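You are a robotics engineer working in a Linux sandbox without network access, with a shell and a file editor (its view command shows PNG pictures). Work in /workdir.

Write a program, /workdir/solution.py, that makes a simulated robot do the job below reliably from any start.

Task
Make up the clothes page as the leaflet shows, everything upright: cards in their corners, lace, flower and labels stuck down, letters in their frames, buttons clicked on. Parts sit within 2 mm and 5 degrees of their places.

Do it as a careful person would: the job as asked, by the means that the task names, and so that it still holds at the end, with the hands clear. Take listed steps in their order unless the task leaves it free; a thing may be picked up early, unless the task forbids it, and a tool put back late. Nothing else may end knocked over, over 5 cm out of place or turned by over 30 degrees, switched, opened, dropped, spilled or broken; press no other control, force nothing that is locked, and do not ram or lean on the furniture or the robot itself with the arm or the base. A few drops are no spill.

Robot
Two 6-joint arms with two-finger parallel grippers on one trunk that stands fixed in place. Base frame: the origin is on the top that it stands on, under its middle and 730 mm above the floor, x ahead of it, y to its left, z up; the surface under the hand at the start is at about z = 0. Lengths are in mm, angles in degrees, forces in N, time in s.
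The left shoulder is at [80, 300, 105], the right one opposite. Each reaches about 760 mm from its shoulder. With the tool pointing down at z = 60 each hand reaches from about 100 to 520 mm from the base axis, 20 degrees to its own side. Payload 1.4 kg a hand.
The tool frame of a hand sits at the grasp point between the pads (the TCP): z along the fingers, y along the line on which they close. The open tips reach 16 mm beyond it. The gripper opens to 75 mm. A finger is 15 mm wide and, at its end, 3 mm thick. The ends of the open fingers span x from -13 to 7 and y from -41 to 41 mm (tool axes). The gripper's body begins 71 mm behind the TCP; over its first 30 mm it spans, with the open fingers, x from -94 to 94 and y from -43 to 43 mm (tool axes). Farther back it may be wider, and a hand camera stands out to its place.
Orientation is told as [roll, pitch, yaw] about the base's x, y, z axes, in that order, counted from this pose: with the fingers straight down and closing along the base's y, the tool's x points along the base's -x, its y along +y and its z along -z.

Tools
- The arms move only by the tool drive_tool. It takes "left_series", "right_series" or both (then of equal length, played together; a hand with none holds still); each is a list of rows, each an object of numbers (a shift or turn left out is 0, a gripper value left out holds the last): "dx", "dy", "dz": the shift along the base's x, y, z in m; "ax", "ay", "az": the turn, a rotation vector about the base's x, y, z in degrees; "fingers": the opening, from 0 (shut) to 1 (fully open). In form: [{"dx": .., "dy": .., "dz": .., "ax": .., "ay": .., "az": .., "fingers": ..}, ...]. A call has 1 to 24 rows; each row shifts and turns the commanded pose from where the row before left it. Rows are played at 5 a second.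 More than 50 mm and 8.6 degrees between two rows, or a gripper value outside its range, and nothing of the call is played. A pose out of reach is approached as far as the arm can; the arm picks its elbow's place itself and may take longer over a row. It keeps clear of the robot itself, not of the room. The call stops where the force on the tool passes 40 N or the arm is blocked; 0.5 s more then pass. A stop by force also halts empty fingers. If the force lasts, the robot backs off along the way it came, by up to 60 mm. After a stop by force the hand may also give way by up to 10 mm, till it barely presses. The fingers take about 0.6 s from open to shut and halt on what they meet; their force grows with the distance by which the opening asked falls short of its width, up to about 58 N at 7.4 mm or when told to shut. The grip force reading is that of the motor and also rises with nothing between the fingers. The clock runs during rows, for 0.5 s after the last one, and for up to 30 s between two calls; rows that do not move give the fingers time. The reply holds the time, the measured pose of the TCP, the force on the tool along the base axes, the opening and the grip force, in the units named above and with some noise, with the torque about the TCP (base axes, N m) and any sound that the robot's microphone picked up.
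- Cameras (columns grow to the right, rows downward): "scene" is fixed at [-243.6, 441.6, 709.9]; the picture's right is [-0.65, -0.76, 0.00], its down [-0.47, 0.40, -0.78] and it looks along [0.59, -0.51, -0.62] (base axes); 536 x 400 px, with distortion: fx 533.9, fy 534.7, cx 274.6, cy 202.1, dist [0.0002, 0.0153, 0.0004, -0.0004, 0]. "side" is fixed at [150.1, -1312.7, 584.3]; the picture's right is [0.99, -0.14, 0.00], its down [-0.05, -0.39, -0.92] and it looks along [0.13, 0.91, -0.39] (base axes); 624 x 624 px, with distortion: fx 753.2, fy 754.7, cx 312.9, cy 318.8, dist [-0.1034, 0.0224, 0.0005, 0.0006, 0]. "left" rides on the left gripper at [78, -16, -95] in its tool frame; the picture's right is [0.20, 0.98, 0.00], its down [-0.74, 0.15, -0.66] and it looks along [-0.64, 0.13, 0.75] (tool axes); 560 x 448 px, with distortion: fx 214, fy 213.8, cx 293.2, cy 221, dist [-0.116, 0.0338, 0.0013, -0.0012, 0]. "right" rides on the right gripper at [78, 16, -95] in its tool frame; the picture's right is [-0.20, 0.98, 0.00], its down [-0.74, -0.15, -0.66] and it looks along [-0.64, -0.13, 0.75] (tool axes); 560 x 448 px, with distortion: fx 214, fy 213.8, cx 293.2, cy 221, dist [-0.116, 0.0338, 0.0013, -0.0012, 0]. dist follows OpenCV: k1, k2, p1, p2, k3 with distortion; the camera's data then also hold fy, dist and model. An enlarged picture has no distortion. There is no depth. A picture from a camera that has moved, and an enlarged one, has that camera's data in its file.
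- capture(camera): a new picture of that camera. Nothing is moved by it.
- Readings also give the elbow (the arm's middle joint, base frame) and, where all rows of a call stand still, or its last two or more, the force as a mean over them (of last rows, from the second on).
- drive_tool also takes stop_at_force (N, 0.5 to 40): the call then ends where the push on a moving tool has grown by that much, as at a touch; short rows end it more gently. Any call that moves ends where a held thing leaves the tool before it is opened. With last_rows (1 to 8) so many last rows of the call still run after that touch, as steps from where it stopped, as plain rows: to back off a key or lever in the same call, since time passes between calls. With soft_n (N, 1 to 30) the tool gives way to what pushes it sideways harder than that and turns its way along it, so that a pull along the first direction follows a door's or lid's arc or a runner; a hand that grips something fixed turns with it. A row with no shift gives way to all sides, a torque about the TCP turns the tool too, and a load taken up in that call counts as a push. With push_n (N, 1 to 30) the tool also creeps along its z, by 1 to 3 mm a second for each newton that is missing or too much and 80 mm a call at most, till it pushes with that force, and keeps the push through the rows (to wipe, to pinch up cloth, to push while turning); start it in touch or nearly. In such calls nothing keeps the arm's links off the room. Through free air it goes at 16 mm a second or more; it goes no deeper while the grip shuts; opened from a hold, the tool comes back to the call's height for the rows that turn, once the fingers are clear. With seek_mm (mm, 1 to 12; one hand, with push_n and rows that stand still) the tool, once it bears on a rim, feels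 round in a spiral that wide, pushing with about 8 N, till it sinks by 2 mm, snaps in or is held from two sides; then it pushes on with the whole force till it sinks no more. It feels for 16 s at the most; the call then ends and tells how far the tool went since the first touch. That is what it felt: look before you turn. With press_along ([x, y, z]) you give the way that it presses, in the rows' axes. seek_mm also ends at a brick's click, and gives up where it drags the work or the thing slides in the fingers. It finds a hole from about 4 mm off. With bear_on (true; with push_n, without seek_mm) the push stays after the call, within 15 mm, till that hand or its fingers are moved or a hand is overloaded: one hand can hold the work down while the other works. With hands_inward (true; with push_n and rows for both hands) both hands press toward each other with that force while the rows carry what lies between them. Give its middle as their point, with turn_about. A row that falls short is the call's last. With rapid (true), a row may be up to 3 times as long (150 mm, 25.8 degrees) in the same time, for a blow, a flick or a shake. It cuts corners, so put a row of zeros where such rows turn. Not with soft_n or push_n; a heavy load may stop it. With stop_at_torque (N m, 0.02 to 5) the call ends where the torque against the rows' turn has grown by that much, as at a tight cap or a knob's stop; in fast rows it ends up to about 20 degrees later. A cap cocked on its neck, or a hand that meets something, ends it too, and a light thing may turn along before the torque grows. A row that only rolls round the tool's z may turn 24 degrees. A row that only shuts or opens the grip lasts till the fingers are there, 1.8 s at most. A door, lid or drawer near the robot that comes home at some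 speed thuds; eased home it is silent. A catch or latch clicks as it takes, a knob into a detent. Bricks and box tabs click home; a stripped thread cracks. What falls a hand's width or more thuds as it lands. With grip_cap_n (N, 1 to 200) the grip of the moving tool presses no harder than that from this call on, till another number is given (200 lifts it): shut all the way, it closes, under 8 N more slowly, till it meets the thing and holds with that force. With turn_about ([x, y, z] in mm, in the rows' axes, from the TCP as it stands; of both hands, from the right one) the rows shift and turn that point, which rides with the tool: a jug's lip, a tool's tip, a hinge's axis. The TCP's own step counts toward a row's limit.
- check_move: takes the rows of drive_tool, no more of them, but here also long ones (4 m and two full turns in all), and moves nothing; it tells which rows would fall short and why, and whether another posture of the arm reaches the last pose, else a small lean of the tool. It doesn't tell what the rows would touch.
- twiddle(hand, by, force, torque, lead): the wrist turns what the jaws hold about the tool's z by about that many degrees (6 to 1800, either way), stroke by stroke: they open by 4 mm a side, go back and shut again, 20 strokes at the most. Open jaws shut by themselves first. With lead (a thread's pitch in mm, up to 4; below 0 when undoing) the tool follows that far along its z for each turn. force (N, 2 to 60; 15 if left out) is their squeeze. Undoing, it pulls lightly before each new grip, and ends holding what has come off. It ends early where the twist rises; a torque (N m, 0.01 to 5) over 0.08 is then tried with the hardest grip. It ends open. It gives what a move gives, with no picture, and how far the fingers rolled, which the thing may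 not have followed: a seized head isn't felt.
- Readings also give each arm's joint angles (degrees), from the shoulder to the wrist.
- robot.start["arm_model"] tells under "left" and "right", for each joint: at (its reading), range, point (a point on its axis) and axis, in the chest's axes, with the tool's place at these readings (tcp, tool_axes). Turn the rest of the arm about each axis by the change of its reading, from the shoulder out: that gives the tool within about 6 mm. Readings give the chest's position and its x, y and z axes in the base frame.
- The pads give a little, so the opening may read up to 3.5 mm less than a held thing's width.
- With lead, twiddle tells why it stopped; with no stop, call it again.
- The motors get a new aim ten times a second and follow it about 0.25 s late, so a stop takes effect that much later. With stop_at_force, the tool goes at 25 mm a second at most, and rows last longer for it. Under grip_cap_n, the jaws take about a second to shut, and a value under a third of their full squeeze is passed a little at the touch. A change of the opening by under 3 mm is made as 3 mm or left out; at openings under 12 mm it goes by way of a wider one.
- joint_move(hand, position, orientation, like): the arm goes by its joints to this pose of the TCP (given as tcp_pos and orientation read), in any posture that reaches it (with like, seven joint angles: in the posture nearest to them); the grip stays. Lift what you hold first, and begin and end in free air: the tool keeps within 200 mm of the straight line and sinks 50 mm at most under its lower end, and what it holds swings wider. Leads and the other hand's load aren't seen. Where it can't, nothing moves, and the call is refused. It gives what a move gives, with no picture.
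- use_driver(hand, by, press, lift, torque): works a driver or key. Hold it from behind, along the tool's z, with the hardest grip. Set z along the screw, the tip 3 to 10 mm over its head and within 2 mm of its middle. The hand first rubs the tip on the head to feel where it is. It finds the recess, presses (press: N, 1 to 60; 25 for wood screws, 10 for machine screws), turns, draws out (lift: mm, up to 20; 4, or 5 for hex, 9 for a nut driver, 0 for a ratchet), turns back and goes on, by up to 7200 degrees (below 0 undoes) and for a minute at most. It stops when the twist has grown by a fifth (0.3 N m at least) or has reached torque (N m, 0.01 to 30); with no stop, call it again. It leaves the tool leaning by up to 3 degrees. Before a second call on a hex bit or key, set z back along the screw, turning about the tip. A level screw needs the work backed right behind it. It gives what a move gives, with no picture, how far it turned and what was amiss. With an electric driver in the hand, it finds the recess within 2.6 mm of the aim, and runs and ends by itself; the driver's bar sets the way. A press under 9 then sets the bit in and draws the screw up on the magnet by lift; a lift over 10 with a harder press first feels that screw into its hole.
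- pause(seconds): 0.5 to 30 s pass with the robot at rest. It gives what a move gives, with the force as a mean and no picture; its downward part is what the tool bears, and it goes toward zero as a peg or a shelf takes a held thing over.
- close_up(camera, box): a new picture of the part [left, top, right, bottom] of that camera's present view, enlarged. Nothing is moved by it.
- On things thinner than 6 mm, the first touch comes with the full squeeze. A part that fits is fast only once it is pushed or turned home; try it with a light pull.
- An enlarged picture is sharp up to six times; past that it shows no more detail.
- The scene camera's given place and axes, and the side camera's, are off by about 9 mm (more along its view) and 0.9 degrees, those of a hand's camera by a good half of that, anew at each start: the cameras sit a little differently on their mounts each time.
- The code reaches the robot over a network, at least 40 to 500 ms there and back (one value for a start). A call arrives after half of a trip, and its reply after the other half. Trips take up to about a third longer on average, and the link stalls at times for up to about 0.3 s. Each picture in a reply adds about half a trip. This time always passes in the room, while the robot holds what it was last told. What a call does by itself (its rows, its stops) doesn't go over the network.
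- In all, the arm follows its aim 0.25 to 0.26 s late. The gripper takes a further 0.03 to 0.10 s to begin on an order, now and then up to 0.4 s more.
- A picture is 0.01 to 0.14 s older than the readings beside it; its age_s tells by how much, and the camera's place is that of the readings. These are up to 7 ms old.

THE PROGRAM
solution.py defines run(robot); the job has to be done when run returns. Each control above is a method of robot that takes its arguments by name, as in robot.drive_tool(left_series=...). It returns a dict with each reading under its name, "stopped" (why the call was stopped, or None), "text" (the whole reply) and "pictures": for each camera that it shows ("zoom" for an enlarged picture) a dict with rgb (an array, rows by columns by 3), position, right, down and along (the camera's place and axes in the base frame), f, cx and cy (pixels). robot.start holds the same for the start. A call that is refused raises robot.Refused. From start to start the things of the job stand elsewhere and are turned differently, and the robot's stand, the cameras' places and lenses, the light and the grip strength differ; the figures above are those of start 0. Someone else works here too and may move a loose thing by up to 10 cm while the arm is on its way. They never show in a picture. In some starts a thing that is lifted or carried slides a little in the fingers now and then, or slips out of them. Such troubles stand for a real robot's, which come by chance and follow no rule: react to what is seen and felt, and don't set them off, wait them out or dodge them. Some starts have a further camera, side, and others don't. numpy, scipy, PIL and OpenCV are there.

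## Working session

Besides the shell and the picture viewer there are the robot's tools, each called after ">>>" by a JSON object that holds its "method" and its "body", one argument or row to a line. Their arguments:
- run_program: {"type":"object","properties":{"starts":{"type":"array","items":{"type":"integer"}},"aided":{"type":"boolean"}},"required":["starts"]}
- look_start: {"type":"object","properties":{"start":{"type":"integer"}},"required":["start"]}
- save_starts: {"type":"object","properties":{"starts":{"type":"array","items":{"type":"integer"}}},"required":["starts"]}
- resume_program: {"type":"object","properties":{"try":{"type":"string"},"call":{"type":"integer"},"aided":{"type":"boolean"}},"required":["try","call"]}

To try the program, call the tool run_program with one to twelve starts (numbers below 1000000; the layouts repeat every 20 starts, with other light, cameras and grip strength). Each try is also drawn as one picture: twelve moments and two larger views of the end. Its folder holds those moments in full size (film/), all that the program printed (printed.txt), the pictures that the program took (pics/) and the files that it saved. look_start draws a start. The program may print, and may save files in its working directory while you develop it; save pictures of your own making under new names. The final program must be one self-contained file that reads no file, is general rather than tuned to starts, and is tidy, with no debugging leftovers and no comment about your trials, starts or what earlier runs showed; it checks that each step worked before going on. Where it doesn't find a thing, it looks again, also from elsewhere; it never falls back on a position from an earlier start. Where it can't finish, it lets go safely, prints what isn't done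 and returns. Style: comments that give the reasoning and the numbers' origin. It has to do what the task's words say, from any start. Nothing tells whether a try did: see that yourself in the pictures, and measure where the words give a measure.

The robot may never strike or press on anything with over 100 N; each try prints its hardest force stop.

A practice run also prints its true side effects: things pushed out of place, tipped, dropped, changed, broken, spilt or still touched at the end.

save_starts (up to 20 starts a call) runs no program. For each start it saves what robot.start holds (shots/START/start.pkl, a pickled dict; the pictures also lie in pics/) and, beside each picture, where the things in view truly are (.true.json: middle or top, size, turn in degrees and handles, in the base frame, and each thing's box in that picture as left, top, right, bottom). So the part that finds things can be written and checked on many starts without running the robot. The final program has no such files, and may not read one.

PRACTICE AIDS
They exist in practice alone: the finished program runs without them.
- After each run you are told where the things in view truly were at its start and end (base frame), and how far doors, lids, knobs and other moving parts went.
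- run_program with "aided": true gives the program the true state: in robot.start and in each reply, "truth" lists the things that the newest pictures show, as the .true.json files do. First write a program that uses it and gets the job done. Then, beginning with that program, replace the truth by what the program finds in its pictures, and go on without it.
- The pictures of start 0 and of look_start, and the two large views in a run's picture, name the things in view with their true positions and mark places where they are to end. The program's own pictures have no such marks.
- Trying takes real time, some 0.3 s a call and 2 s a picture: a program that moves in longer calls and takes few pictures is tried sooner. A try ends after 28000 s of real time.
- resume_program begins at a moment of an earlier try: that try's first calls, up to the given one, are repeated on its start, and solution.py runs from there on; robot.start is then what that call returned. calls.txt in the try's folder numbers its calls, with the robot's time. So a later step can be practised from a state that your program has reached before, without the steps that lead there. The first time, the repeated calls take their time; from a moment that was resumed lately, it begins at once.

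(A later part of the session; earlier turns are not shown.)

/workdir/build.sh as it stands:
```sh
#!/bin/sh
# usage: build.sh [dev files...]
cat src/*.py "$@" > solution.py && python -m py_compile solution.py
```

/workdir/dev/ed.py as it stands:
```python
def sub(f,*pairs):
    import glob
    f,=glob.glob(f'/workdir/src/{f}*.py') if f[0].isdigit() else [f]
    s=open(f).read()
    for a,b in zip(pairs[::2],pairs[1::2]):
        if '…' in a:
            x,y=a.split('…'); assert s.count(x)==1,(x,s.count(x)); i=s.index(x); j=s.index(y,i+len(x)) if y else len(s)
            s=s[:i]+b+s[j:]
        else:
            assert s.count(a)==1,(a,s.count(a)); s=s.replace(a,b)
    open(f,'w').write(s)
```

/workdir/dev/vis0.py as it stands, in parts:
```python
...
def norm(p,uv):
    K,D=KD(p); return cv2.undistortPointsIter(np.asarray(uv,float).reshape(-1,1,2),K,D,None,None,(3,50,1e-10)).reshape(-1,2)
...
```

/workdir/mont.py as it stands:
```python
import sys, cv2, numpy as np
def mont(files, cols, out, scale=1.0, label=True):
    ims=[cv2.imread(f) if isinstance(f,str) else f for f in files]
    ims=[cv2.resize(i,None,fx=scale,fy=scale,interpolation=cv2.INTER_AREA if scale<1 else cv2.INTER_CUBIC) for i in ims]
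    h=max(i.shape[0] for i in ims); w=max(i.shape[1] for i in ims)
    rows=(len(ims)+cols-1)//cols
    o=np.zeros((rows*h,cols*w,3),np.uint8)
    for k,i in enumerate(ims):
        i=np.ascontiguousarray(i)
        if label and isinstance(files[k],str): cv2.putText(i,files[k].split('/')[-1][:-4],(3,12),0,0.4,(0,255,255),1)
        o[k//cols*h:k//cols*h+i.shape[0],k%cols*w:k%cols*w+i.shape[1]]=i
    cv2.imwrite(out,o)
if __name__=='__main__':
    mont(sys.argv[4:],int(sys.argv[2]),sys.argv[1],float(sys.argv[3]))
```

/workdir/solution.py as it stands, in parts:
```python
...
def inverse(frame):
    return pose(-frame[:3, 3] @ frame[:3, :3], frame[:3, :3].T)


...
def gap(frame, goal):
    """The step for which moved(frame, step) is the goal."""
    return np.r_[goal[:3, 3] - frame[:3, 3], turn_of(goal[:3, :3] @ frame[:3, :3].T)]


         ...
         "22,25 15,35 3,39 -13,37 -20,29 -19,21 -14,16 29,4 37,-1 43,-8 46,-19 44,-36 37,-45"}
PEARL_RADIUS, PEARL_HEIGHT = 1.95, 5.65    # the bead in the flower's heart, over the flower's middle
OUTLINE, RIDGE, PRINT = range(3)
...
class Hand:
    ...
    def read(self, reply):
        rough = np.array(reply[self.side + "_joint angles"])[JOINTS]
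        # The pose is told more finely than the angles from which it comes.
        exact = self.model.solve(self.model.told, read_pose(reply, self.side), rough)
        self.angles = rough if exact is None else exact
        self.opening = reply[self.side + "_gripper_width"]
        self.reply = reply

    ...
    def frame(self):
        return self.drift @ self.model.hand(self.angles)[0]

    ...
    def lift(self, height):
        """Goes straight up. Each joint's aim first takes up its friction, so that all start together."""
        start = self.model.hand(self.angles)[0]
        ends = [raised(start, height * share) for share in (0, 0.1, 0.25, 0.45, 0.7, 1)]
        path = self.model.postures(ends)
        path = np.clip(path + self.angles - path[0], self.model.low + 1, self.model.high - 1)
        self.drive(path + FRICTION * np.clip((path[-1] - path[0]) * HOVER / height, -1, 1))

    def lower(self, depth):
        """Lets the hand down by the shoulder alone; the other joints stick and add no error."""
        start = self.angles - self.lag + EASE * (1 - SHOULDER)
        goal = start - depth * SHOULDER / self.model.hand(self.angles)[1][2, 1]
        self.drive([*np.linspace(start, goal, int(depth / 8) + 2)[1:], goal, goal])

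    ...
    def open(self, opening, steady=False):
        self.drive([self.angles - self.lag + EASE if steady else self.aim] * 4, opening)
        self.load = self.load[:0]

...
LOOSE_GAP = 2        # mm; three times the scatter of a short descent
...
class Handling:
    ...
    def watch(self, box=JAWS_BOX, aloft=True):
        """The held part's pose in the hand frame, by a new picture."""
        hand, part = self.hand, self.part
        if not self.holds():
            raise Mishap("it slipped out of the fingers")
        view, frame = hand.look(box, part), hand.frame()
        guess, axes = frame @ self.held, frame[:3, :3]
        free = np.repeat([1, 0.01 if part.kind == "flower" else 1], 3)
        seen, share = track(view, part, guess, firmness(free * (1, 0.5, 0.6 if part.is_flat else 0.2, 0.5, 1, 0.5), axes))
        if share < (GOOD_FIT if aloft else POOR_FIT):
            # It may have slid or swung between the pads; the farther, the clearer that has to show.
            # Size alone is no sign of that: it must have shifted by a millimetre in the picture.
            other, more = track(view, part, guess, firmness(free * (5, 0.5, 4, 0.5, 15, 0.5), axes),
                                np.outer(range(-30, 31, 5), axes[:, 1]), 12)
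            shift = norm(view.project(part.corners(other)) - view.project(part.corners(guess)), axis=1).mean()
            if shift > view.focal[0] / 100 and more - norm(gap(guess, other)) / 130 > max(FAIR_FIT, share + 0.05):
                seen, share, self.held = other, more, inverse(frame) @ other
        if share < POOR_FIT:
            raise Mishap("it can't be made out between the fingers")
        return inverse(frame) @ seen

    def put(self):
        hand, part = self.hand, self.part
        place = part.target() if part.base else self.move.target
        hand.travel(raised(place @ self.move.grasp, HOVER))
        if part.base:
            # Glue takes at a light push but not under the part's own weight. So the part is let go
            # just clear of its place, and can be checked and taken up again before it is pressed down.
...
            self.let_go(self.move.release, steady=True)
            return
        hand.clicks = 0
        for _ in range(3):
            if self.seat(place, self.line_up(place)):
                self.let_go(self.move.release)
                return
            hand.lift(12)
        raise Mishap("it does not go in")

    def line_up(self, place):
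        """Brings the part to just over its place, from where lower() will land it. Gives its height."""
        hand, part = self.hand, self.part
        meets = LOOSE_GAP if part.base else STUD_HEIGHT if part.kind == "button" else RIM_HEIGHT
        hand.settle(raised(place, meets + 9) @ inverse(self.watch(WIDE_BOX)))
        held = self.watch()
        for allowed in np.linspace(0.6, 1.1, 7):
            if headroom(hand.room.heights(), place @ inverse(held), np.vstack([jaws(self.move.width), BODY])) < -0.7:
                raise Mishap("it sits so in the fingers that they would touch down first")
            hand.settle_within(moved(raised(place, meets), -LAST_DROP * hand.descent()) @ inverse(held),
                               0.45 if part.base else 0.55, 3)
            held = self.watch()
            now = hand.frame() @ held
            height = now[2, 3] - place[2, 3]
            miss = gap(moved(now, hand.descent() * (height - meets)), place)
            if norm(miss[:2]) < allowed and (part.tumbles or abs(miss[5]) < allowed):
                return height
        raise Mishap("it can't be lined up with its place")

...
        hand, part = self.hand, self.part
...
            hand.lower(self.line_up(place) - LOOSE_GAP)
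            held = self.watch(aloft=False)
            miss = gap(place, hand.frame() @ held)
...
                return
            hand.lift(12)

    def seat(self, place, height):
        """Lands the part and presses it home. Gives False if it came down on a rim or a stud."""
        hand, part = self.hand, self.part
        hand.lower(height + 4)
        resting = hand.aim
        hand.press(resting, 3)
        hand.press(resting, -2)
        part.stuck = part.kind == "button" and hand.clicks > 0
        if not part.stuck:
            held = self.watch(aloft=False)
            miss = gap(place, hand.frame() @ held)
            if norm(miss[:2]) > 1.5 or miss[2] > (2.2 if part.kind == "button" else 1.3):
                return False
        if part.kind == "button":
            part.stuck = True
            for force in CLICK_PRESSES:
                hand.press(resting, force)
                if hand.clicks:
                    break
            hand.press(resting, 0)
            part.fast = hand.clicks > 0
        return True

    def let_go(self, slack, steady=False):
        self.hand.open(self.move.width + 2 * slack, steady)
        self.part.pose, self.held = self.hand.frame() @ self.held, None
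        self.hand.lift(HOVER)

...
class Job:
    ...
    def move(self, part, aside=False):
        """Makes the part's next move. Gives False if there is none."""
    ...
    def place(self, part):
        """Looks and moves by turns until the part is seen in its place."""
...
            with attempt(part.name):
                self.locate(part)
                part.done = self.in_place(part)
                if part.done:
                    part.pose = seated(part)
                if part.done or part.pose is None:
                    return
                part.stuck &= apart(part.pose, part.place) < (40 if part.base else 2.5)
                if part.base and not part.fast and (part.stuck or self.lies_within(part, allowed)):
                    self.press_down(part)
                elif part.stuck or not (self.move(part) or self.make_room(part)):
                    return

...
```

```bash
cd /workdir && python - <<'E'
exec(open('/workdir/dev/ed.py').read())
sub('17','PEARL_HEIGHT = 1.95, 6.3     #','PEARL_HEIGHT = 1.95, 5.65    #')
sub('65','''        if part.base:
            # Glue takes at…        hand.clicks = 0
''','''        if part.base:
            # Glue takes at a light push but not under the part's own weight. So the part is let go
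            # just clear of its place, and can be checked and taken up again before it is pressed down.
            self.hover(place)
            self.let_go(self.move.release, steady=True)
            return
''',
'''        meets = 0 if part.base else''','''        meets = LOOSE_GAP if part.base else''',
'''    def seat(self, place, height):''','''    def hover(self, place):
        """Brings a glued part to within a short drop of its place."""
        hand, part = self.hand, self.part
        for allowed in (0.6, 0.8, 1, np.inf):
            hand.lower(self.line_up(place) - LOOSE_GAP)
            held = self.watch(aloft=False)
            miss = gap(place, hand.frame() @ held)
            part.stuck = miss[2] < 0.3
            if part.stuck or norm(miss[:2]) < allowed:
                return
            hand.lift(12)

    def seat(self, place, height):''',
'''        self.seen = None       # the same by the last picture alone
''','',
'''        self.seen = inverse(frame) @ seen
        return self.seen
''','''        return inverse(frame) @ seen
''')
sub('70','''        for allowed in np.linspace(0.7, 1.7, 9):''','''        # The flower is heavy enough to stick as it drops, and may then take the lace along; so it
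        # is laid anew only if it is nearly out of the task's 2 mm.
        for allowed in np.linspace(1.5 if part.kind == "flower" else 1.1, 1.8, 9):''')
E
grep -n "self.seen" src/*.py; cat dev/shim.py | head -80; cat dev/guard.py; ./build.sh && wc solution.py
```

```text
src/40_room.py:67:        self.seen, self.bare = np.zeros((2, *self.table.shape[:2]), bool)
src/40_room.py:79:        self.seen |= seen
src/40_room.py:81:        covered = opened(self.seen & ~self.bare & (self.floor[::2, ::2] == TABLE), 9)

import pickle, time, traceback
np.set_printoptions(precision=1, suppress=True, linewidth=200)
LOGF=open('log.pk','wb'); TXT=open('log.txt','w'); TAG=[('ready',)]; N=[0]; JOB=[]; _print=print
def say(*a): _print(f'{N[0]:4d}',*a,file=TXT,flush=True)
MISH=[0]; MAXCALLS=[1600]
def print(*a,**k):
    say('##',*a); MISH[0]+=1
    if MISH[0]<0 or 'Not done' in str(a) or 'made up' in str(a) or 'Error' in str(a): _print(*a,**k)
def dump(**e): pickle.dump(dict(e,n=N[0],tag=TAG[0]),LOGF); LOGF.flush()
class _Robot:
    def __init__(s,r): s.r=r; s.start=r.start; s.Refused=r.Refused; s.last=None
    def __getattr__(s,k):
        def call(**a):
            if N[0]>MAXCALLS[0]: raise RuntimeError('too many calls')
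            s.last=r=getattr(s.r,k)(**a); N[0]+=1; _BEAT[0]=time.process_time()
            if k in('drive_tool','joint_move'):
                x=[l for l in r['text'].split('\n') if l and not l.startswith(('left','right','chest','t:','stops so far'))]
                if x or r['stopped']: say('   text',x,r['stopped'])
            return r
        return call
def safe(f,*a):
    try: f and f(*a)
    except Exception: say('shim Error',traceback.format_exc()[-200:])
def wrap(cls,name,after=None,before=None):
    f=getattr(cls,name) if cls else globals()[name]
    def g(*a,**k):
        safe(before,*a); r=f(*a,**k); safe(after,r,*a)
        return r
    if cls: setattr(cls,name,g)
    else: globals()[name]=g
def P6(F): return None if F is None else np.r_[F[:3,3],turn_of(F)]
def _looked(v,s,*a,**k):
    d=dict(v.__dict__); d.pop('clear'); d.pop('relief'); d['rgb']=cv2.imencode('.jpg',v.rgb,[1,96,cv2.IMWRITE_JPEG_SAMPLING_FACTOR,cv2.IMWRITE_JPEG_SAMPLING_FACTOR_444])[1]
    s.view=v; dump(kind='pic',side=s.side,aim=s.aim.copy(),q=s.angles.copy(),view=d,w=s.opening,errors=s.model.errors.copy(),tips=s.model.fingertips.copy(),drift=s.drift,truth=s.robot.last.get('truth'),poses=[p.pose for p in s.room.parts])
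wrap(Hand,'look',_looked)
wrap(Hand,'read',lambda r,s,rep: dump(kind='move',side=s.side,q=s.angles.copy(),reply={k:v for k,v in dict(rep).items() if k not in('pictures','text','arm_model')}))
wrap(Hand,'drive',lambda r,s,*a,**k: dump(kind='aim',side=s.side,q=s.angles.copy(),aim=s.aim.copy()))
wrap(Hand,'calibrate',lambda r,s: say('cal',s.side,len(s.model.sightings),s.foot()))
wrap(Hand,'shut',lambda r,s,f: say('   shut',s.opening,s.reply[s.side+'_gripper_force']))
wrap(Hand,'lower',lambda r,s,d: say(f'   lower {d:.1f} F',s.reply.get(s.side+'_mean force'),'at',s.frame()[:3,3]))
wrap(Hand,'press',lambda r,s,q,f: say(f'   press {f} F',s.reply.get(s.side+'_mean force'),'at',s.frame()[:3,3]))
wrap(Job,'identify',lambda r,j,h,p,pt,reach: say('  id',p.name,pt,reach,'->',P6(p.pose),p.top_known,f'd{r.dots} b{r.bars}'))
wrap(None,'recognise',lambda r,v,room,p,*a: dump(kind='rec',part=p.name,args=a,out=r,marks=p.marks if p.is_flat else None))
def _tracked(r,v,p,F,*a):
    dump(kind='track',part=p.name,args=(F,*a),out=r[0],share=r[1],marks=p.marks if p.is_flat else None,top=p.top_known)
    if r[1]<.75 or norm(gap(F,r[0]))>1.5: say('    track',p.name,gap(F,r[0]),f'{r[1]:.2f} d{v.dots} b{v.bars}')
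wrap(None,'track',_tracked)
wrap(Handling,'watch',lambda r,h,*a: say('   watch',gap(h.move.target,h.hand.frame()@r),'dots',h.hand.view.dots))
def _move(h):
    m=h.move; tl=lambda F:int(round(np.degrees(np.arcsin(-(F@m.grasp)[2,0])))); TAG[0]=(h.part.name,)
    say(' MOVE',h.part.name,m.hand.side,'tilt',tl(m.source),tl(m.target),'idx',*m.index,'skew',turn_of(m.skew)[::2],'slack',m.slack,m.release,'final' if m.final else m.target[:3,3])
wrap(Handling,'carry_out',None,_move)
wrap(Hand,'drag',None,lambda h,s,d: say(' ## DRAG',TAG[0],h.side,s[:3,3],s[:3,2],d))
def _placed(r,j,p): say('PLACED' if p.done else 'FAILED',p.name,None if p.pose is None else gap(p.place,p.pose),'t',j.hands[0].reply['t'])
wrap(Job,'place',_placed,lambda j,p:TAG.__setitem__(0,(p.name,)))
wrap(Job,'look_over',lambda r,j:say('OVER',[p.name for p in j.parts if not p.done]))
def _ready(r,j): say('missing',[p.name for p in j.parts if p.pose is None]); dump(kind='room',fixed=np.float16(j.room.fixed),clutter=np.float16(j.room.clutter))
wrap(Job,'get_ready',_ready,lambda j:JOB.append(j))
_run=run
def run(robot):
    pickle.dump({k:v for k,v in dict(robot.start).items()},open('start.pkl','wb')); r=_Robot(robot)
    try:
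        _run(r); j=JOB[0]; TAG[0]=('end',)
        h=j.go_look(np.zeros(3),230,(0,),0.15); v=h.look(h.box(np.zeros(3),125))
        cv2.imwrite('end.png',v.at(v.rgb,v.project(sheet((-110,-110),(110,110),.4,6)[::-1]))[...,::-1]); j.use(None)
    except Exception: say(traceback.format_exc()); _print(traceback.format_exc()[-150:])
    _print('calls',N[0],'cpu',round(time.process_time()),'wall',round(time.time()-_T0),'MB',__import__('resource').getrusage(0).ru_maxrss//1024)

import threading as _th, time as _time, os as _os, sys as _sys, faulthandler as _fh
_BEAT=[_time.process_time()]; _T0=_time.time(); _LIMIT=[4200]; _ONKILL=[]
def _watch():
    while True:
        _th.Event().wait(5)
        if _time.process_time()-_BEAT[0]>90 or _time.time()-_T0>_LIMIT[0]:
            print('WATCHDOG',round(_time.time()-_T0),flush=True)
            try:
                import traceback
                for f in _sys._current_frames().values(): print(''.join(traceback.format_stack(f)[-4:]),flush=True)
                for f in _ONKILL: f()
            finally: _os._exit(1)
_th.Thread(target=_watch,daemon=True).start()
  2097  13922 109975 solution.py
```

```bash
cd /workdir && ./build.sh dev/guard.py dev/shim.py && cat sm
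```

```text
#!/bin/sh
# usage: sm RUNNUMBER : mishaps per start, condensed
for d in runs/$1_*; do echo "== ${d#runs/} moves $(grep -c MOVE $d/log.txt)"; grep -E "##|FAILED|OVER \['|Error" $d/log.txt | sed 's/  */ /g; s/^ //; s/## //; s/stopped in row [0-9]* //; s/; the commanded.*//; s/ t [0-9.]*$//' | uniq -c -f1 | sed 's/^ *1 //; s/^ *\([0-9]*\) \([0-9]* \)/\2x\1 /' | cut -c1-100 | head -${2:-14}; done
```

>>> {"method": "run_program", "body": {
  "starts": [88,89,90,91,93,95,97,99],
  "aided": true
}}

```text
start 88: the program ran to its end; ended at 1661 s after 907 calls; force stops 0; side effects: none; picture: runs/028_start88/film.png
truly, at the start (base frame, mm): outfit card middle [453.0, 185.0, 28.0], turned -90.0 degrees; floral card middle [353.0, 310.0, 28.0], turned -90.0 degrees; style card middle [353.0, 185.0, 28.0], turned -90.0 degrees; brands card middle [453.0, 310.0, 28.0], turned -90.0 degrees; lace trim middle [258.0, 290.0, 27.0], turned -90.0 degrees; peach flower middle [258.0, 175.0, 33.0], turned -90.0 degrees; clothing label middle [338.0, -280.0, 28.0], turned -90.0 degrees; clothing label middle [338.0, -365.0, 28.0], turned -90.0 degrees; clothing label middle [338.0, -195.0, 28.0], turned -90.0 degrees; letter tile middle [332.0, -448.0, 6.0], turned -23.0 degrees; letter tile middle [491.0, -358.0, 24.0], turned 140.0 degrees; letter tile middle [506.0, -271.0, 24.0], turned -138.0 degrees; letter tile middle [478.0, -95.0, 24.0], turned 38.0 degrees; letter tile middle [489.0, -400.0, 24.0], turned -154.0 degrees; letter tile middle [465.0, 7.0, 24.0], turned 174.0 degrees; letter tile middle [468.0, -250.0, 24.0], turned -94.0 degrees
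truly, at the end (base frame, mm): outfit card middle [363.0, 37.0, 25.0], turned -90.0 degrees; floral card middle [364.0, -49.0, 25.0], turned -90.0 degrees; style card middle [284.0, 37.0, 25.0], turned -90.0 degrees; brands card middle [283.0, -50.0, 25.0], turned -90.0 degrees; lace trim middle [364.0, -49.0, 29.0], turned -90.0 degrees; peach flower middle [364.0, -31.0, 39.0], turned -90.0 degrees; clothing label middle [301.0, -42.0, 30.0], turned -90.0 degrees; clothing label middle [284.0, -41.0, 30.0], turned -90.0 degrees; clothing label middle [266.0, -41.0, 30.0], turned -90.0 degrees; letter tile middle [417.0, 55.0, 28.0], turned -90.0 degrees; letter tile middle [417.0, 30.0, 28.0], turned -90.0 degrees; letter tile middle [418.0, 5.0, 28.0], turned -90.0 degrees; letter tile middle [418.0, -20.0, 28.0], turned -90.0 degrees; letter tile middle [417.0, -45.0, 28.0], turned -90.0 degrees; letter tile middle [418.0, -70.0, 28.0], turned -90.0 degrees; letter tile middle [417.0, -96.0, 28.0], turned -90.0 degrees
The page is made up.
calls 907 cpu 78 wall 1559 MB 285

start 89: the program ran to its end; ended at 1458 s after 849 calls; force stops 0; side effects: none; picture: runs/028_start89/film.png
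truly, at the start (base frame, mm): outfit card middle [453.0, 85.0, 28.0], turned -90.0 degrees; floral card middle [353.0, 210.0, 28.0], turned -90.0 degrees; style card middle [353.0, 85.0, 28.0], turned -90.0 degrees; brands card middle [453.0, 210.0, 28.0], turned -90.0 degrees; lace trim middle [258.0, 190.0, 27.0], turned -90.0 degrees; peach flower middle [258.0, 75.0, 33.0], turned -90.0 degrees; clothing label middle [338.0, -380.0, 28.0], turned -90.0 degrees; clothing label middle [338.0, -465.0, 28.0], turned -90.0 degrees; clothing label middle [338.0, -295.0, 28.0], turned -90.0 degrees; letter tile middle [443.0, -535.0, 6.0], turned 88.0 degrees; letter tile middle [389.0, -488.0, 24.0], turned -131.0 degrees; letter tile middle [385.0, -392.0, 24.0], turned -41.0 degrees; letter tile middle [435.0, 21.0, 24.0], turned -144.0 degrees; letter tile middle [504.0, -454.0, 24.0], turned 31.0 degrees; letter tile middle [502.0, -74.0, 24.0], turned 115.0 degrees; letter tile middle [402.0, -352.0, 24.0], turned -116.0 degrees
truly, at the end (base frame, mm): outfit card middle [364.0, -63.0, 25.0], turned -90.0 degrees; floral card middle [363.0, -149.0, 25.0], turned -90.0 degrees; style card middle [284.0, -63.0, 25.0], turned -90.0 degrees; brands card middle [283.0, -149.0, 25.0], turned -90.0 degrees; lace trim middle [363.0, -149.0, 29.0], turned -90.0 degrees; peach flower middle [364.0, -131.0, 39.0], turned -90.0 degrees; clothing label middle [299.0, -141.0, 30.0], turned -90.0 degrees; clothing label middle [282.0, -141.0, 30.0], turned -90.0 degrees; clothing label middle [266.0, -141.0, 30.0], turned -90.0 degrees; letter tile middle [417.0, -45.0, 28.0], turned -90.0 degrees; letter tile middle [418.0, -70.0, 28.0], turned -90.0 degrees; letter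 tile middle [418.0, -95.0, 28.0], turned -90.0 degrees; letter tile middle [418.0, -120.0, 28.0], turned -90.0 degrees; letter tile middle [417.0, -145.0, 28.0], turned -90.0 degrees; letter tile middle [417.0, -170.0, 28.0], turned -90.0 degrees; letter tile middle [417.0, -195.0, 28.0], turned -90.0 degrees
The page is made up.
calls 849 cpu 81 wall 1407 MB 288

start 90: the program ran to its end; ended at 1602 s after 910 calls; force stops 0; side effects: none; picture: runs/028_start90/film.png
truly, at the start (base frame, mm): outfit card middle [453.0, 135.0, 28.0], turned -90.0 degrees; floral card middle [353.0, 260.0, 28.0], turned -90.0 degrees; style card middle [353.0, 135.0, 28.0], turned -90.0 degrees; brands card middle [453.0, 260.0, 28.0], turned -90.0 degrees; lace trim middle [258.0, 240.0, 27.0], turned -90.0 degrees; peach flower middle [258.0, 125.0, 33.0], turned -90.0 degrees; clothing label middle [338.0, -330.0, 28.0], turned -90.0 degrees; clothing label middle [338.0, -415.0, 28.0], turned -90.0 degrees; clothing label middle [338.0, -245.0, 28.0], turned -90.0 degrees; letter tile middle [375.0, -298.0, 24.0], turned 51.0 degrees; letter tile middle [525.0, -445.0, 9.0], turned 91.0 degrees; letter tile middle [540.0, -362.0, 6.0], turned -69.0 degrees; letter tile middle [493.0, -120.0, 24.0], turned -16.0 degrees; letter tile middle [458.0, -366.0, 24.0], turned -61.0 degrees; letter tile middle [481.0, -184.0, 24.0], turned 158.0 degrees; letter tile middle [494.0, -307.0, 24.0], turned 55.0 degrees
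truly, at the end (base frame, mm): outfit card middle [363.0, -12.0, 25.0], turned -90.0 degrees; floral card middle [363.0, -98.0, 25.0], turned -90.0 degrees; style card middle [283.0, -12.0, 25.0], turned -90.0 degrees; brands card middle [283.0, -99.0, 25.0], turned -90.0 degrees; lace trim middle [363.0, -98.0, 29.0], turned -90.0 degrees; peach flower middle [363.0, -81.0, 39.0], turned -90.0 degrees; clothing label middle [300.0, -91.0, 30.0], turned -90.0 degrees; clothing label middle [283.0, -91.0, 30.0], turned -90.0 degrees; clothing label middle [266.0, -91.0, 30.0], turned -90.0 degrees; letter tile middle [417.0, 5.0, 28.0], turned -90.0 degrees; letter tile middle [418.0, -20.0, 28.0], turned -90.0 degrees; letter tile middle [418.0, -45.0, 28.0], turned -90.0 degrees; letter tile middle [417.0, -70.0, 28.0], turned -90.0 degrees; letter tile middle [418.0, -94.0, 28.0], turned -90.0 degrees; letter tile middle [417.0, -120.0, 28.0], turned -90.0 degrees; letter tile middle [417.0, -145.0, 28.0], turned -90.0 degrees
The page is made up.
calls 910 cpu 90 wall 1527 MB 290

start 91: the program ran to its end; ended at 1537 s after 794 calls; force stops 0; side effects: none; picture: runs/028_start91/film.png
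truly, at the start (base frame, mm): outfit card middle [453.0, 135.0, 28.0], turned -90.0 degrees; floral card middle [353.0, 260.0, 28.0], turned -90.0 degrees; style card middle [353.0, 135.0, 28.0], turned -90.0 degrees; brands card middle [453.0, 260.0, 28.0], turned -90.0 degrees; lace trim middle [258.0, 240.0, 27.0], turned -90.0 degrees; peach flower middle [258.0, 125.0, 33.0], turned -90.0 degrees; clothing label middle [338.0, -330.0, 28.0], turned -90.0 degrees; clothing label middle [338.0, -415.0, 28.0], turned -90.0 degrees; clothing label middle [338.0, -245.0, 28.0], turned -90.0 degrees; letter tile middle [422.0, -352.0, 24.0], turned 103.0 degrees; letter tile middle [507.0, -423.0, 24.0], turned -46.0 degrees; letter tile middle [510.0, -361.0, 24.0], turned 82.0 degrees; letter tile middle [476.0, 27.0, 24.0], turned 14.0 degrees; letter tile middle [438.0, -445.0, 24.0], turned 31.0 degrees; letter tile middle [478.0, -195.0, 24.0], turned -9.0 degrees; letter tile middle [397.0, -455.0, 24.0], turned 51.0 degrees
truly, at the end (base frame, mm): outfit card middle [363.0, -13.0, 25.0], turned -90.0 degrees; floral card middle [362.0, -99.0, 25.0], turned -90.0 degrees; style card middle [282.0, -13.0, 25.0], turned -90.0 degrees; brands card middle [282.0, -99.0, 25.0], turned -90.0 degrees; lace trim middle [362.0, -98.0, 29.0], turned -90.0 degrees; peach flower middle [363.0, -81.0, 39.0], turned -91.0 degrees; clothing label middle [299.0, -91.0, 30.0], turned -90.0 degrees; clothing label middle [282.0, -92.0, 30.0], turned -90.0 degrees; clothing label middle [266.0, -91.0, 30.0], turned -89.0 degrees; letter tile middle [417.0, 5.0, 28.0], turned -90.0 degrees; letter tile middle [417.0, -20.0, 28.0], turned -90.0 degrees; letter tile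 middle [417.0, -45.0, 28.0], turned -90.0 degrees; letter tile middle [417.0, -70.0, 28.0], turned -90.0 degrees; letter tile middle [417.0, -95.0, 28.0], turned -90.0 degrees; letter tile middle [418.0, -120.0, 28.0], turned -90.0 degrees; letter tile middle [417.0, -145.0, 28.0], turned -90.0 degrees
The page is made up.
calls 794 cpu 71 wall 1505 MB 288

start 93: the program ran to its end; ended at 2061 s after 957 calls; force stops 0; side effects: none; picture: runs/028_start93/film.png
truly, at the start (base frame, mm): outfit card middle [453.0, 185.0, 28.0], turned -90.0 degrees; floral card middle [353.0, 310.0, 28.0], turned -90.0 degrees; style card middle [353.0, 185.0, 28.0], turned -90.0 degrees; brands card middle [453.0, 310.0, 28.0], turned -90.0 degrees; lace trim middle [258.0, 290.0, 27.0], turned -90.0 degrees; peach flower middle [258.0, 175.0, 33.0], turned -90.0 degrees; clothing label middle [338.0, -280.0, 28.0], turned -90.0 degrees; clothing label middle [338.0, -365.0, 28.0], turned -90.0 degrees; clothing label middle [338.0, -195.0, 28.0], turned -90.0 degrees; letter tile middle [445.0, -353.0, 24.0], turned 30.0 degrees; letter tile middle [441.0, -291.0, 24.0], turned -32.0 degrees; letter tile middle [465.0, -405.0, 24.0], turned 10.0 degrees; letter tile middle [491.0, -64.0, 24.0], turned -80.0 degrees; letter tile middle [382.0, -390.0, 24.0], turned -127.0 degrees; letter tile middle [438.0, -147.0, 24.0], turned -103.0 degrees; letter tile middle [431.0, -406.0, 24.0], turned -76.0 degrees
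truly, at the end (base frame, mm): outfit card middle [363.0, 37.0, 25.0], turned -90.0 degrees; floral card middle [363.0, -49.0, 25.0], turned -90.0 degrees; style card middle [283.0, 37.0, 25.0], turned -90.0 degrees; brands card middle [283.0, -50.0, 25.0], turned -90.0 degrees; lace trim middle [364.0, -50.0, 29.0], turned -90.0 degrees; peach flower middle [363.0, -31.0, 39.0], turned -90.0 degrees; clothing label middle [300.0, -42.0, 30.0], turned -90.0 degrees; clothing label middle [283.0, -41.0, 30.0], turned -90.0 degrees; clothing label middle [267.0, -41.0, 30.0], turned -90.0 degrees; letter tile middle [417.0, 55.0, 28.0], turned -90.0 degrees; letter tile middle [417.0, 30.0, 28.0], turned -90.0 degrees; letter tile middle [418.0, 5.0, 28.0], turned -90.0 degrees; letter tile middle [418.0, -20.0, 28.0], turned -90.0 degrees; letter tile middle [418.0, -45.0, 28.0], turned -90.0 degrees; letter tile middle [418.0, -70.0, 28.0], turned -90.0 degrees; letter tile middle [417.0, -95.0, 28.0], turned -90.0 degrees
The page is made up.
calls 957 cpu 104 wall 1800 MB 288

start 95: the program ran to its end; ended at 2872 s after 1601 calls; force stops 0; side effects: page tile o is still touched; picture: runs/028_start95/film.png
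truly, at the start (base frame, mm): outfit card middle [453.0, 85.0, 28.0], turned -90.0 degrees; floral card middle [353.0, 210.0, 28.0], turned -90.0 degrees; style card middle [353.0, 85.0, 28.0], turned -90.0 degrees; brands card middle [453.0, 210.0, 28.0], turned -90.0 degrees; lace trim middle [258.0, 190.0, 27.0], turned -90.0 degrees; peach flower middle [258.0, 75.0, 33.0], turned -90.0 degrees; clothing label middle [338.0, -380.0, 28.0], turned -90.0 degrees; clothing label middle [338.0, -465.0, 28.0], turned -90.0 degrees; clothing label middle [338.0, -295.0, 28.0], turned -90.0 degrees; letter tile middle [377.0, -367.0, 24.0], turned -135.0 degrees; letter tile middle [463.0, -370.0, 24.0], turned -95.0 degrees; letter tile middle [503.0, -507.0, 24.0], turned 119.0 degrees; letter tile middle [479.0, -157.0, 24.0], turned -132.0 degrees; letter tile middle [542.0, -376.0, 6.0], turned 96.0 degrees; letter tile middle [400.0, -287.0, 24.0], turned 26.0 degrees; letter tile middle [479.0, -539.0, 6.0], turned -51.0 degrees
truly, at the end (base frame, mm): outfit card middle [363.0, -62.0, 24.0], turned -90.0 degrees; floral card middle [410.0, -57.0, 28.0], turned -94.0 degrees; style card middle [283.0, -62.0, 25.0], turned -90.0 degrees; brands card middle [284.0, -149.0, 25.0], turned -90.0 degrees; lace trim middle [258.0, 190.0, 27.0], turned -90.0 degrees; peach flower middle [258.0, 75.0, 33.0], turned -90.0 degrees; clothing label middle [301.0, -141.0, 30.0], turned -90.0 degrees; clothing label middle [283.0, -141.0, 30.0], turned -90.0 degrees; clothing label middle [266.0, -140.0, 30.0], turned -90.0 degrees; letter tile middle [418.0, -3.0, 24.0], turned 90.0 degrees; letter tile middle [255.0, -256.0, 24.0], turned 14.0 degrees; letter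 tile middle [418.0, -96.0, 37.0], turned -90.0 degrees; letter tile middle [479.0, -157.0, 24.0], turned -132.0 degrees; letter tile middle [542.0, -376.0, 6.0], turned 96.0 degrees; letter tile middle [400.0, -287.0, 24.0], turned 26.0 degrees; letter tile middle [479.0, -539.0, 6.0], turned -51.0 degrees
 if N[0]>MAXCALLS[0]: raise RuntimeError('too many calls')
                         ^^^^^^^^^^^^^^^^^^^^^^^^^^^^^^^^^^^^
RuntimeError: too many calls

calls 1601 cpu 110 wall 2818 MB 318

start 97: the program ran to its end; ended at 2256 s after 1145 calls; force stops 0; side effects: none; picture: runs/028_start97/film.png
truly, at the start (base frame, mm): outfit card middle [453.0, 135.0, 28.0], turned -90.0 degrees; floral card middle [353.0, 260.0, 28.0], turned -90.0 degrees; style card middle [353.0, 135.0, 28.0], turned -90.0 degrees; brands card middle [453.0, 260.0, 28.0], turned -90.0 degrees; lace trim middle [258.0, 240.0, 27.0], turned -90.0 degrees; peach flower middle [258.0, 125.0, 33.0], turned -90.0 degrees; clothing label middle [338.0, -330.0, 28.0], turned -90.0 degrees; clothing label middle [338.0, -415.0, 28.0], turned -90.0 degrees; clothing label middle [338.0, -245.0, 28.0], turned -90.0 degrees; letter tile middle [419.0, -392.0, 24.0], turned 173.0 degrees; letter tile middle [305.0, -454.0, 24.0], turned 35.0 degrees; letter tile middle [459.0, -334.0, 24.0], turned 176.0 degrees; letter tile middle [491.0, -162.0, 24.0], turned -58.0 degrees; letter tile middle [372.0, -350.0, 24.0], turned -139.0 degrees; letter tile middle [444.0, -281.0, 24.0], turned 162.0 degrees; letter tile middle [504.0, -445.0, 24.0], turned 155.0 degrees
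truly, at the end (base frame, mm): outfit card middle [364.0, -13.0, 25.0], turned -90.0 degrees; floral card middle [364.0, -99.0, 25.0], turned -90.0 degrees; style card middle [284.0, -12.0, 25.0], turned -90.0 degrees; brands card middle [283.0, -99.0, 25.0], turned -90.0 degrees; lace trim middle [376.0, 60.0, 26.0], turned -90.0 degrees; peach flower middle [258.0, 125.0, 33.0], turned -90.0 degrees; clothing label middle [300.0, -92.0, 30.0], turned -90.0 degrees; clothing label middle [283.0, -91.0, 30.0], turned -90.0 degrees; clothing label middle [266.0, -90.0, 30.0], turned -90.0 degrees; letter tile middle [418.0, 5.0, 28.0], turned -90.0 degrees; letter tile middle [417.0, -20.0, 28.0], turned -91.0 degrees; letter tile middle [417.0, -45.0, 28.0], turned -90.0 degrees; letter tile middle [417.0, -70.0, 28.0], turned -90.0 degrees; letter tile middle [418.0, -95.0, 28.0], turned -90.0 degrees; letter tile middle [417.0, -120.0, 28.0], turned -91.0 degrees; letter tile middle [418.0, -145.0, 28.0], turned -90.0 degrees
Not done: lace, flower
calls 1145 cpu 116 wall 2187 MB 311

start 99: the program ran to its end; ended at 1393 s after 791 calls; force stops 0; side effects: none; picture: runs/028_start99/film.png
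truly, at the start (base frame, mm): outfit card middle [453.0, 135.0, 28.0], turned -90.0 degrees; floral card middle [353.0, 260.0, 28.0], turned -90.0 degrees; style card middle [353.0, 135.0, 28.0], turned -90.0 degrees; brands card middle [453.0, 260.0, 28.0], turned -90.0 degrees; lace trim middle [258.0, 240.0, 27.0], turned -90.0 degrees; peach flower middle [258.0, 125.0, 33.0], turned -90.0 degrees; clothing label middle [338.0, -330.0, 28.0], turned -90.0 degrees; clothing label middle [338.0, -415.0, 28.0], turned -90.0 degrees; clothing label middle [338.0, -245.0, 28.0], turned -90.0 degrees; letter tile middle [383.0, -364.0, 24.0], turned -157.0 degrees; letter tile middle [528.0, -387.0, 9.0], turned 141.0 degrees; letter tile middle [503.0, -347.0, 24.0], turned 8.0 degrees; letter tile middle [475.0, -129.0, 24.0], turned -52.0 degrees; letter tile middle [401.0, -457.0, 24.0], turned 38.0 degrees; letter tile middle [488.0, -210.0, 24.0], turned -149.0 degrees; letter tile middle [526.0, -441.0, 6.0], turned -171.0 degrees
truly, at the end (base frame, mm): outfit card middle [363.0, -12.0, 25.0], turned -90.0 degrees; floral card middle [362.0, -98.0, 25.0], turned -90.0 degrees; style card middle [283.0, -12.0, 25.0], turned -90.0 degrees; brands card middle [282.0, -98.0, 25.0], turned -90.0 degrees; lace trim middle [363.0, -98.0, 29.0], turned -90.0 degrees; peach flower middle [363.0, -82.0, 39.0], turned -90.0 degrees; clothing label middle [300.0, -90.0, 30.0], turned -90.0 degrees; clothing label middle [282.0, -90.0, 30.0], turned -90.0 degrees; clothing label middle [265.0, -90.0, 30.0], turned -90.0 degrees; letter tile middle [417.0, 5.0, 28.0], turned -90.0 degrees; letter tile middle [417.0, -20.0, 28.0], turned -90.0 degrees; letter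 tile middle [417.0, -45.0, 28.0], turned -90.0 degrees; letter tile middle [417.0, -70.0, 28.0], turned -90.0 degrees; letter tile middle [417.0, -95.0, 28.0], turned -90.0 degrees; letter tile middle [417.0, -120.0, 28.0], turned -90.0 degrees; letter tile middle [417.0, -145.0, 28.0], turned -90.0 degrees
The page is made up.
calls 791 cpu 69 wall 1360 MB 288
```

```bash
cd /workdir && ./sm 028 22
```

```text
== 028_start88 moves 26
904 The page is made up.
== 028_start89 moves 24
602 letter H: it does not go in
768 DRAG ('button 3',) right [ 194.3 -154.7 -11.6] [-0.1 -0.1 -1. ] [110. 0. 0.]
846 The page is made up.
== 028_start90 moves 26
856 DRAG ('button 4',) right [ 259.6 -151.1 -12. ] [ 0. 0. -1.] [110. 0. 0.]
903 OVER ['letter T']
907 The page is made up.
== 028_start91 moves 23
747 button 4: (right hand): the held thing left the tool
787 OVER ['letter H']
791 The page is made up.
== 028_start93 moves 28
606 letter T: it does not go in
812 DRAG ('button 3',) right [ 131.2 -139.2 -6. ] [ 0. 0. -1.] [-21.7 -12.5 0. ]
836 button 3: (right hand): the held thing left the tool
844 button 3: left hand out of reach, approached as far as the arm can
954 The page is made up.
== 028_start95 moves 31
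167 floral card: (left hand): the held thing left the tool
249 x2 FAILED floral card None
552 x7 letter C: it does not go in
947 letter C: the fingers do not get round it
975 letter C: (right hand): the held thing left the tool
975 FAILED letter C [ 0.2 -0.1 16.8 1.2 0.3 0.1]
1036 x5 letter L: it does not go in
1310 FAILED letter L [ 185.9 -163.3 -5. -0.2 0.5 103.9]
1364 x5 letter O: it does not go in
if N[0]>MAXCALLS[0]: raise RuntimeError('too many calls')
RuntimeError: too many calls
== 028_start97 moves 22
269 lace: it can't be made out between the fingers
282 lace: (left hand): the held thing left the tool
364 x2 FAILED lace None
747 letter H: it does not go in
829 letter E: it does not go in
1008 OVER ['lace', 'flower', 'letter H']
1071 x2 FAILED lace None
1142 Not done: lace, flower
== 028_start99 moves 23
784 OVER ['letter T']
788 The page is made up.
```

```bash
cd /workdir && ./lg runs/028_start95 155 200 2>/dev/null | head -50 || cat lg; cat show | head -30
```

```text
#!/usr/bin/env python
# usage: sh run n n n [run n ...] [w=420] [c=3]
exec(open('/workdir/dev/lib.py').read())
A=[a for a in sys.argv[1:] if '=' not in a]; O=dict(a.split('=') for a in sys.argv[1:] if '=' in a); R={}
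for a in A:
    if '_' in a: r=R.setdefault(a,[])
    else: r.append(int(a))
M([shot(v,ev,int(O.get('w',420)),float(O.get('g',1.25))) for run,ns in R.items() for v,room,ev in replay(run,ns)],int(O.get('c',3)))
```

```bash
cd /workdir && cat lg; ./lg 028_start95 155 200 | head -50; echo; ./lg 028_start97 255 310 | head -50; cat dev/lib.py
```

```text
#!/bin/sh
# usage: lg run from to [grep -v pattern]
grep -v "joints allow a turn about the tool's z of: [^'\"]*\"\] None" runs/$1/log.txt | sed "s/\"\(left\|right\) joints allow[^\"]*\"//; s/  */ /g; s/\[ /[/g; s/ \]/]/g; s/\.\([] ]\)/\1/g; s/-0\([] ]\)/0\1/g" | grep -v "text \[, .stops so far[^,]*,[^,]*\] None" | awk -v a=$2 -v b=$3 '$1>=a && $1<=b' | grep -Ev "${4:-zzzz}" | cut -c1-190
 156 id floral card [-329.8 15.8 5.5] 8 -> [-329.7 16.5 5.5 -0.2 0 0.1] True d0 b13
 156 MOVE floral card left tilt 30 30 idx 1 3 13 0 skew [0 0] slack 6.0 6.0 final
 162 shut 56.3 9.2
 165 text ['stopped in row 14 (left hand): the held thing left the tool; the commanded pose is now the measured one'] stopped in row 14 (left hand): the held thing left the tool; the command
 167 ## floral card: stopped in row 14 (left hand): the held thing left the tool; the commanded pose is now the measured one
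 171 id floral card [25.8 28.3 10] 8 -> None True d113 b0
 173 id floral card [25.8 28.3 10] 50 -> None True d185 b0

 262 track lace [0 -0.1 0 0 -0.3 0.1] 0.38 d41 b0
 262 track lace [2.6 -0.1 -1.8 0 -2.2 -0.2] 0.53 d41 b0
 267 lower 8.0 F [-1.25, 0.13, 3.99] at [-306.9 -79.8 6.1]
 269 ## lace: it can't be made out between the fingers
 272 id lace [-309.7 -79.9 5.3] 8 -> [-309.2 -79.4 5 0 -0.1 -0.2] True d0 b19
 272 MOVE lace left tilt 20 20 idx 1 3 11 0 skew [0 0] slack 6.0 6.0 final
 277 shut 19.0 15.1
 280 text ['stopped in row 12 (left hand): the held thing left the tool; the commanded pose is now the measured one'] stopped in row 12 (left hand): the held thing left the tool; the command
 282 ## lace: stopped in row 12 (left hand): the held thing left the tool; the commanded pose is now the measured one
 286 id lace [-35.1 39.6 15] 8 -> None True d32 b0
 288 id lace [-35.1 39.6 15] 50 -> None True d39 b0
import os
os.environ['OMP_NUM_THREADS']=os.environ['OPENBLAS_NUM_THREADS']='1'
import sys, glob, pickle, time, json; sys.path[:0]=['/workdir/dev','/workdir']
for f in sorted(glob.glob('/workdir/src/*.py')): exec(compile(open(f).read(),f,'exec'))
from mont import mont
for f in glob.glob('/workdir/v/a.png'): os.remove(f)
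from vis0 import grid as gridlab, save, load
np.set_printoptions(precision=2, suppress=True, linewidth=170)
def start(i): return pickle.load(open(f'/workdir/shots/{i}/start.pkl','rb'))
def orth(v,F,x0,x1,y0,y1,res,step=None,lab=1,gain=1):
    o=cv2.remap(v.rgb,np.float32(v.project(apply(F,sheet((x0,y0),(x1,y1),res)[::-1]))),None,cv2.INTER_CUBIC)
    o=np.clip(o*float(gain),0,255).astype(np.uint8)
    return gridlab(o,x0,y1,res,step,lab) if step else o
def M(ims,cols,out='a.png',scale=1.0): mont([np.ascontiguousarray(i[...,::-1]) for i in ims],cols,'/workdir/v/'+out,scale)
def views7():
    log=load('007_start0'); S=start(0); E=pickle.load(open('/workdir/dev/err0.pkl','rb')); V={}; models={}
    for s in E: models[s]=ArmModel(S,s); models[s].errors=E[s]
    for k,e in enumerate(log):
        if e['kind']!='pic': continue
        m=models[e['side']]; q=m.solve(m.told,camera_pose(e['pic'])@inverse(m.mount),e['q']); c,sl=m.camera(q); v=View(e['pic'],c)
        v.n=fit_dots(v,find_dots(v,104),np.linalg.inv(m.scatter(sl))); v.e=e; V[k]=v
        if e['tag']=='n': last=v
        elif not v.n and last.n: v.camera=last.camera
    return V,models
def getview(e):
    v=View.__new__(View); v.__dict__.update(e['view']); v.rgb=cv2.imdecode(v.rgb,1); v.clear=np.ones(v.rgb.shape[:2],np.uint8); v.e=e; v.relief=FLOOR; return v
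FLOOR=Room([]).floor
S10=(1,2,6,7,9,12,14,16,18)
def pics(run,*t): return [getview(e) for e in load(run) if e['kind']=='pic' and tuple(e['tag'][:len(t)])==t]
def truth(s):
    T=pickle.load(open(f'/workdir/runs/010_start{s}/start.pkl','rb'))['truth']; Y=[t for t in T if t['name']=='style card'][0]['centre'][1]-205
    return [dict(t,p=np.array([Y-t['centre'][1],t['centre'][0]-336.5,t['centre'][2]-22.])) for t in T]
def prepared(run):
    V=pics(run); W={}; Tp={}
    for side in ('left','right'):
        mine=[v for v in V if v.e['side']==side]
        t=[v for v in mine if v.e['tag']==('tips',)][0]; Tp[side]=measure_fingertips(t,t.e['tips'],t.e['w'])
        for v in mine: v.tips=Tp[side]; hide_gripper(v,Tp[side],v.e['w'])
        w=np.median([page_white(v) for v in mine if v.e['tag']==('cal',) and v.dots],axis=0)
        for v in mine: v.white=w
    return V
NAMES='outfit floral style brands lace flower grey red black C L O T H E S'.split()
def draw(v,part,F,crop=True,txt='',size=240,gain=1.3):
    i=np.clip(v.rgb*float(gain),0,255).astype(np.uint8); p,r=part.edges(apply(inverse(F),v.camera[:3,3])); px=v.project(apply(F,p[:,0]))
    c=(px.max(0)+px.min(0))/2; h=(px.max(0)-px.min(0)).max()*.65; k=size/2/h
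    i=cv2.warpAffine(i,np.array([[k,0,size/2-k*c[0]],[0,k,size/2-k*c[1]]]),(size,size))
    for q,b in zip((px-c)*k+size/2,r): i[int(round(q[1])),int(round(q[0]))]=((255,255,0),(0,255,255),(0,0,255))[b]
    cv2.putText(i,txt,(2,12),0,.42,(255,255,255),1); return i
def cached():
    f='/tmp/v10.pkl'
    if not os.path.exists(f): pickle.dump({s:[(v.tips,v.white) for v in prepared(f'010_start{s}')] for s in S10},open(f,'wb'))
    C=pickle.load(open(f,'rb'))
    for s in S10:
        V=pics(f'010_start{s}')
        for v,(t,w) in zip(V,C[s]):
            v.tips,v.white=t,w
            if v.e['tag'][0]!='cal': hide_gripper(v,t,v.e['w'])
        yield s,V,truth(s)
def stream(run):
    with open(f'/workdir/runs/{run}/log.pk','rb') as f:
        for _ in range(100000):
            try: yield pickle.load(f)
            except Exception: return
def replay(run,ns=None,pred=None):
    """yields (view, room, events) for pictures numbered ns"""
    P=kit(); room=Room(P); cur=None; ev=[]
    def make():
        v=getview(cur); hide_gripper(v,cur['tips'],cur['w']); v.n=cur['n']
        for p,F in zip(P,cur['poses']): p.pose=F
        v.part=None
        for e in ev:
            v.part=p=[p for p in P if p.name==e['part']][0]
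            if e['marks'] is not None: p.marks=e['marks']
            p.top_known=e.get('top',True)
        v.relief=room.heights(v.part); return v,room,ev
    ok=lambda: cur is not None and (ns is None or cur['n'] in ns) and (pred is None or pred(cur,ev))
    for e in stream(run):
        if e['kind']=='room': room.fixed,room.clutter=np.float32(e['fixed']),np.float32(e['clutter'])
        if e['kind'] in('rec','track'): ev.append(e)
        if e['kind']=='pic':
            if ok(): yield make()
            cur,ev=e,[]
            if ns is not None and e['n']>max(ns): return
    if ok(): yield make()
def shot(v,ev,w=420,gain=1.25):
    i=np.clip(v.rgb*gain,0,255).astype(np.uint8); k=w/i.shape[1]; i=cv2.resize(i,None,fx=k,fy=k,interpolation=cv2.INTER_AREA)
    for e in ev[-1:]:
        F=e['out'] if e['out'] is not None else e['args'][0] if e['kind']=='track' else None
        if F is not None:
            p,r=v.part.edges(apply(inverse(F),v.camera[:3,3]))
            for q in (v.project(apply(F,p[:,0]))+.5)*k-.5:
                x,y=np.int32(np.round(q))
                if 0<=x<i.shape[1] and 0<=y<i.shape[0]: i[y,x]=(255,255,0) if e['out'] is not None else (255,0,0)
    cv2.putText(i,f'{v.n} {v.part.name if v.part else ""}',(2,12),0,.45,(0,255,255),1); return i
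```

```bash
cd /workdir && ./show 028_start95 170 171 173 028_start97 262 285 288 w=480
```

```text
(no output)
```

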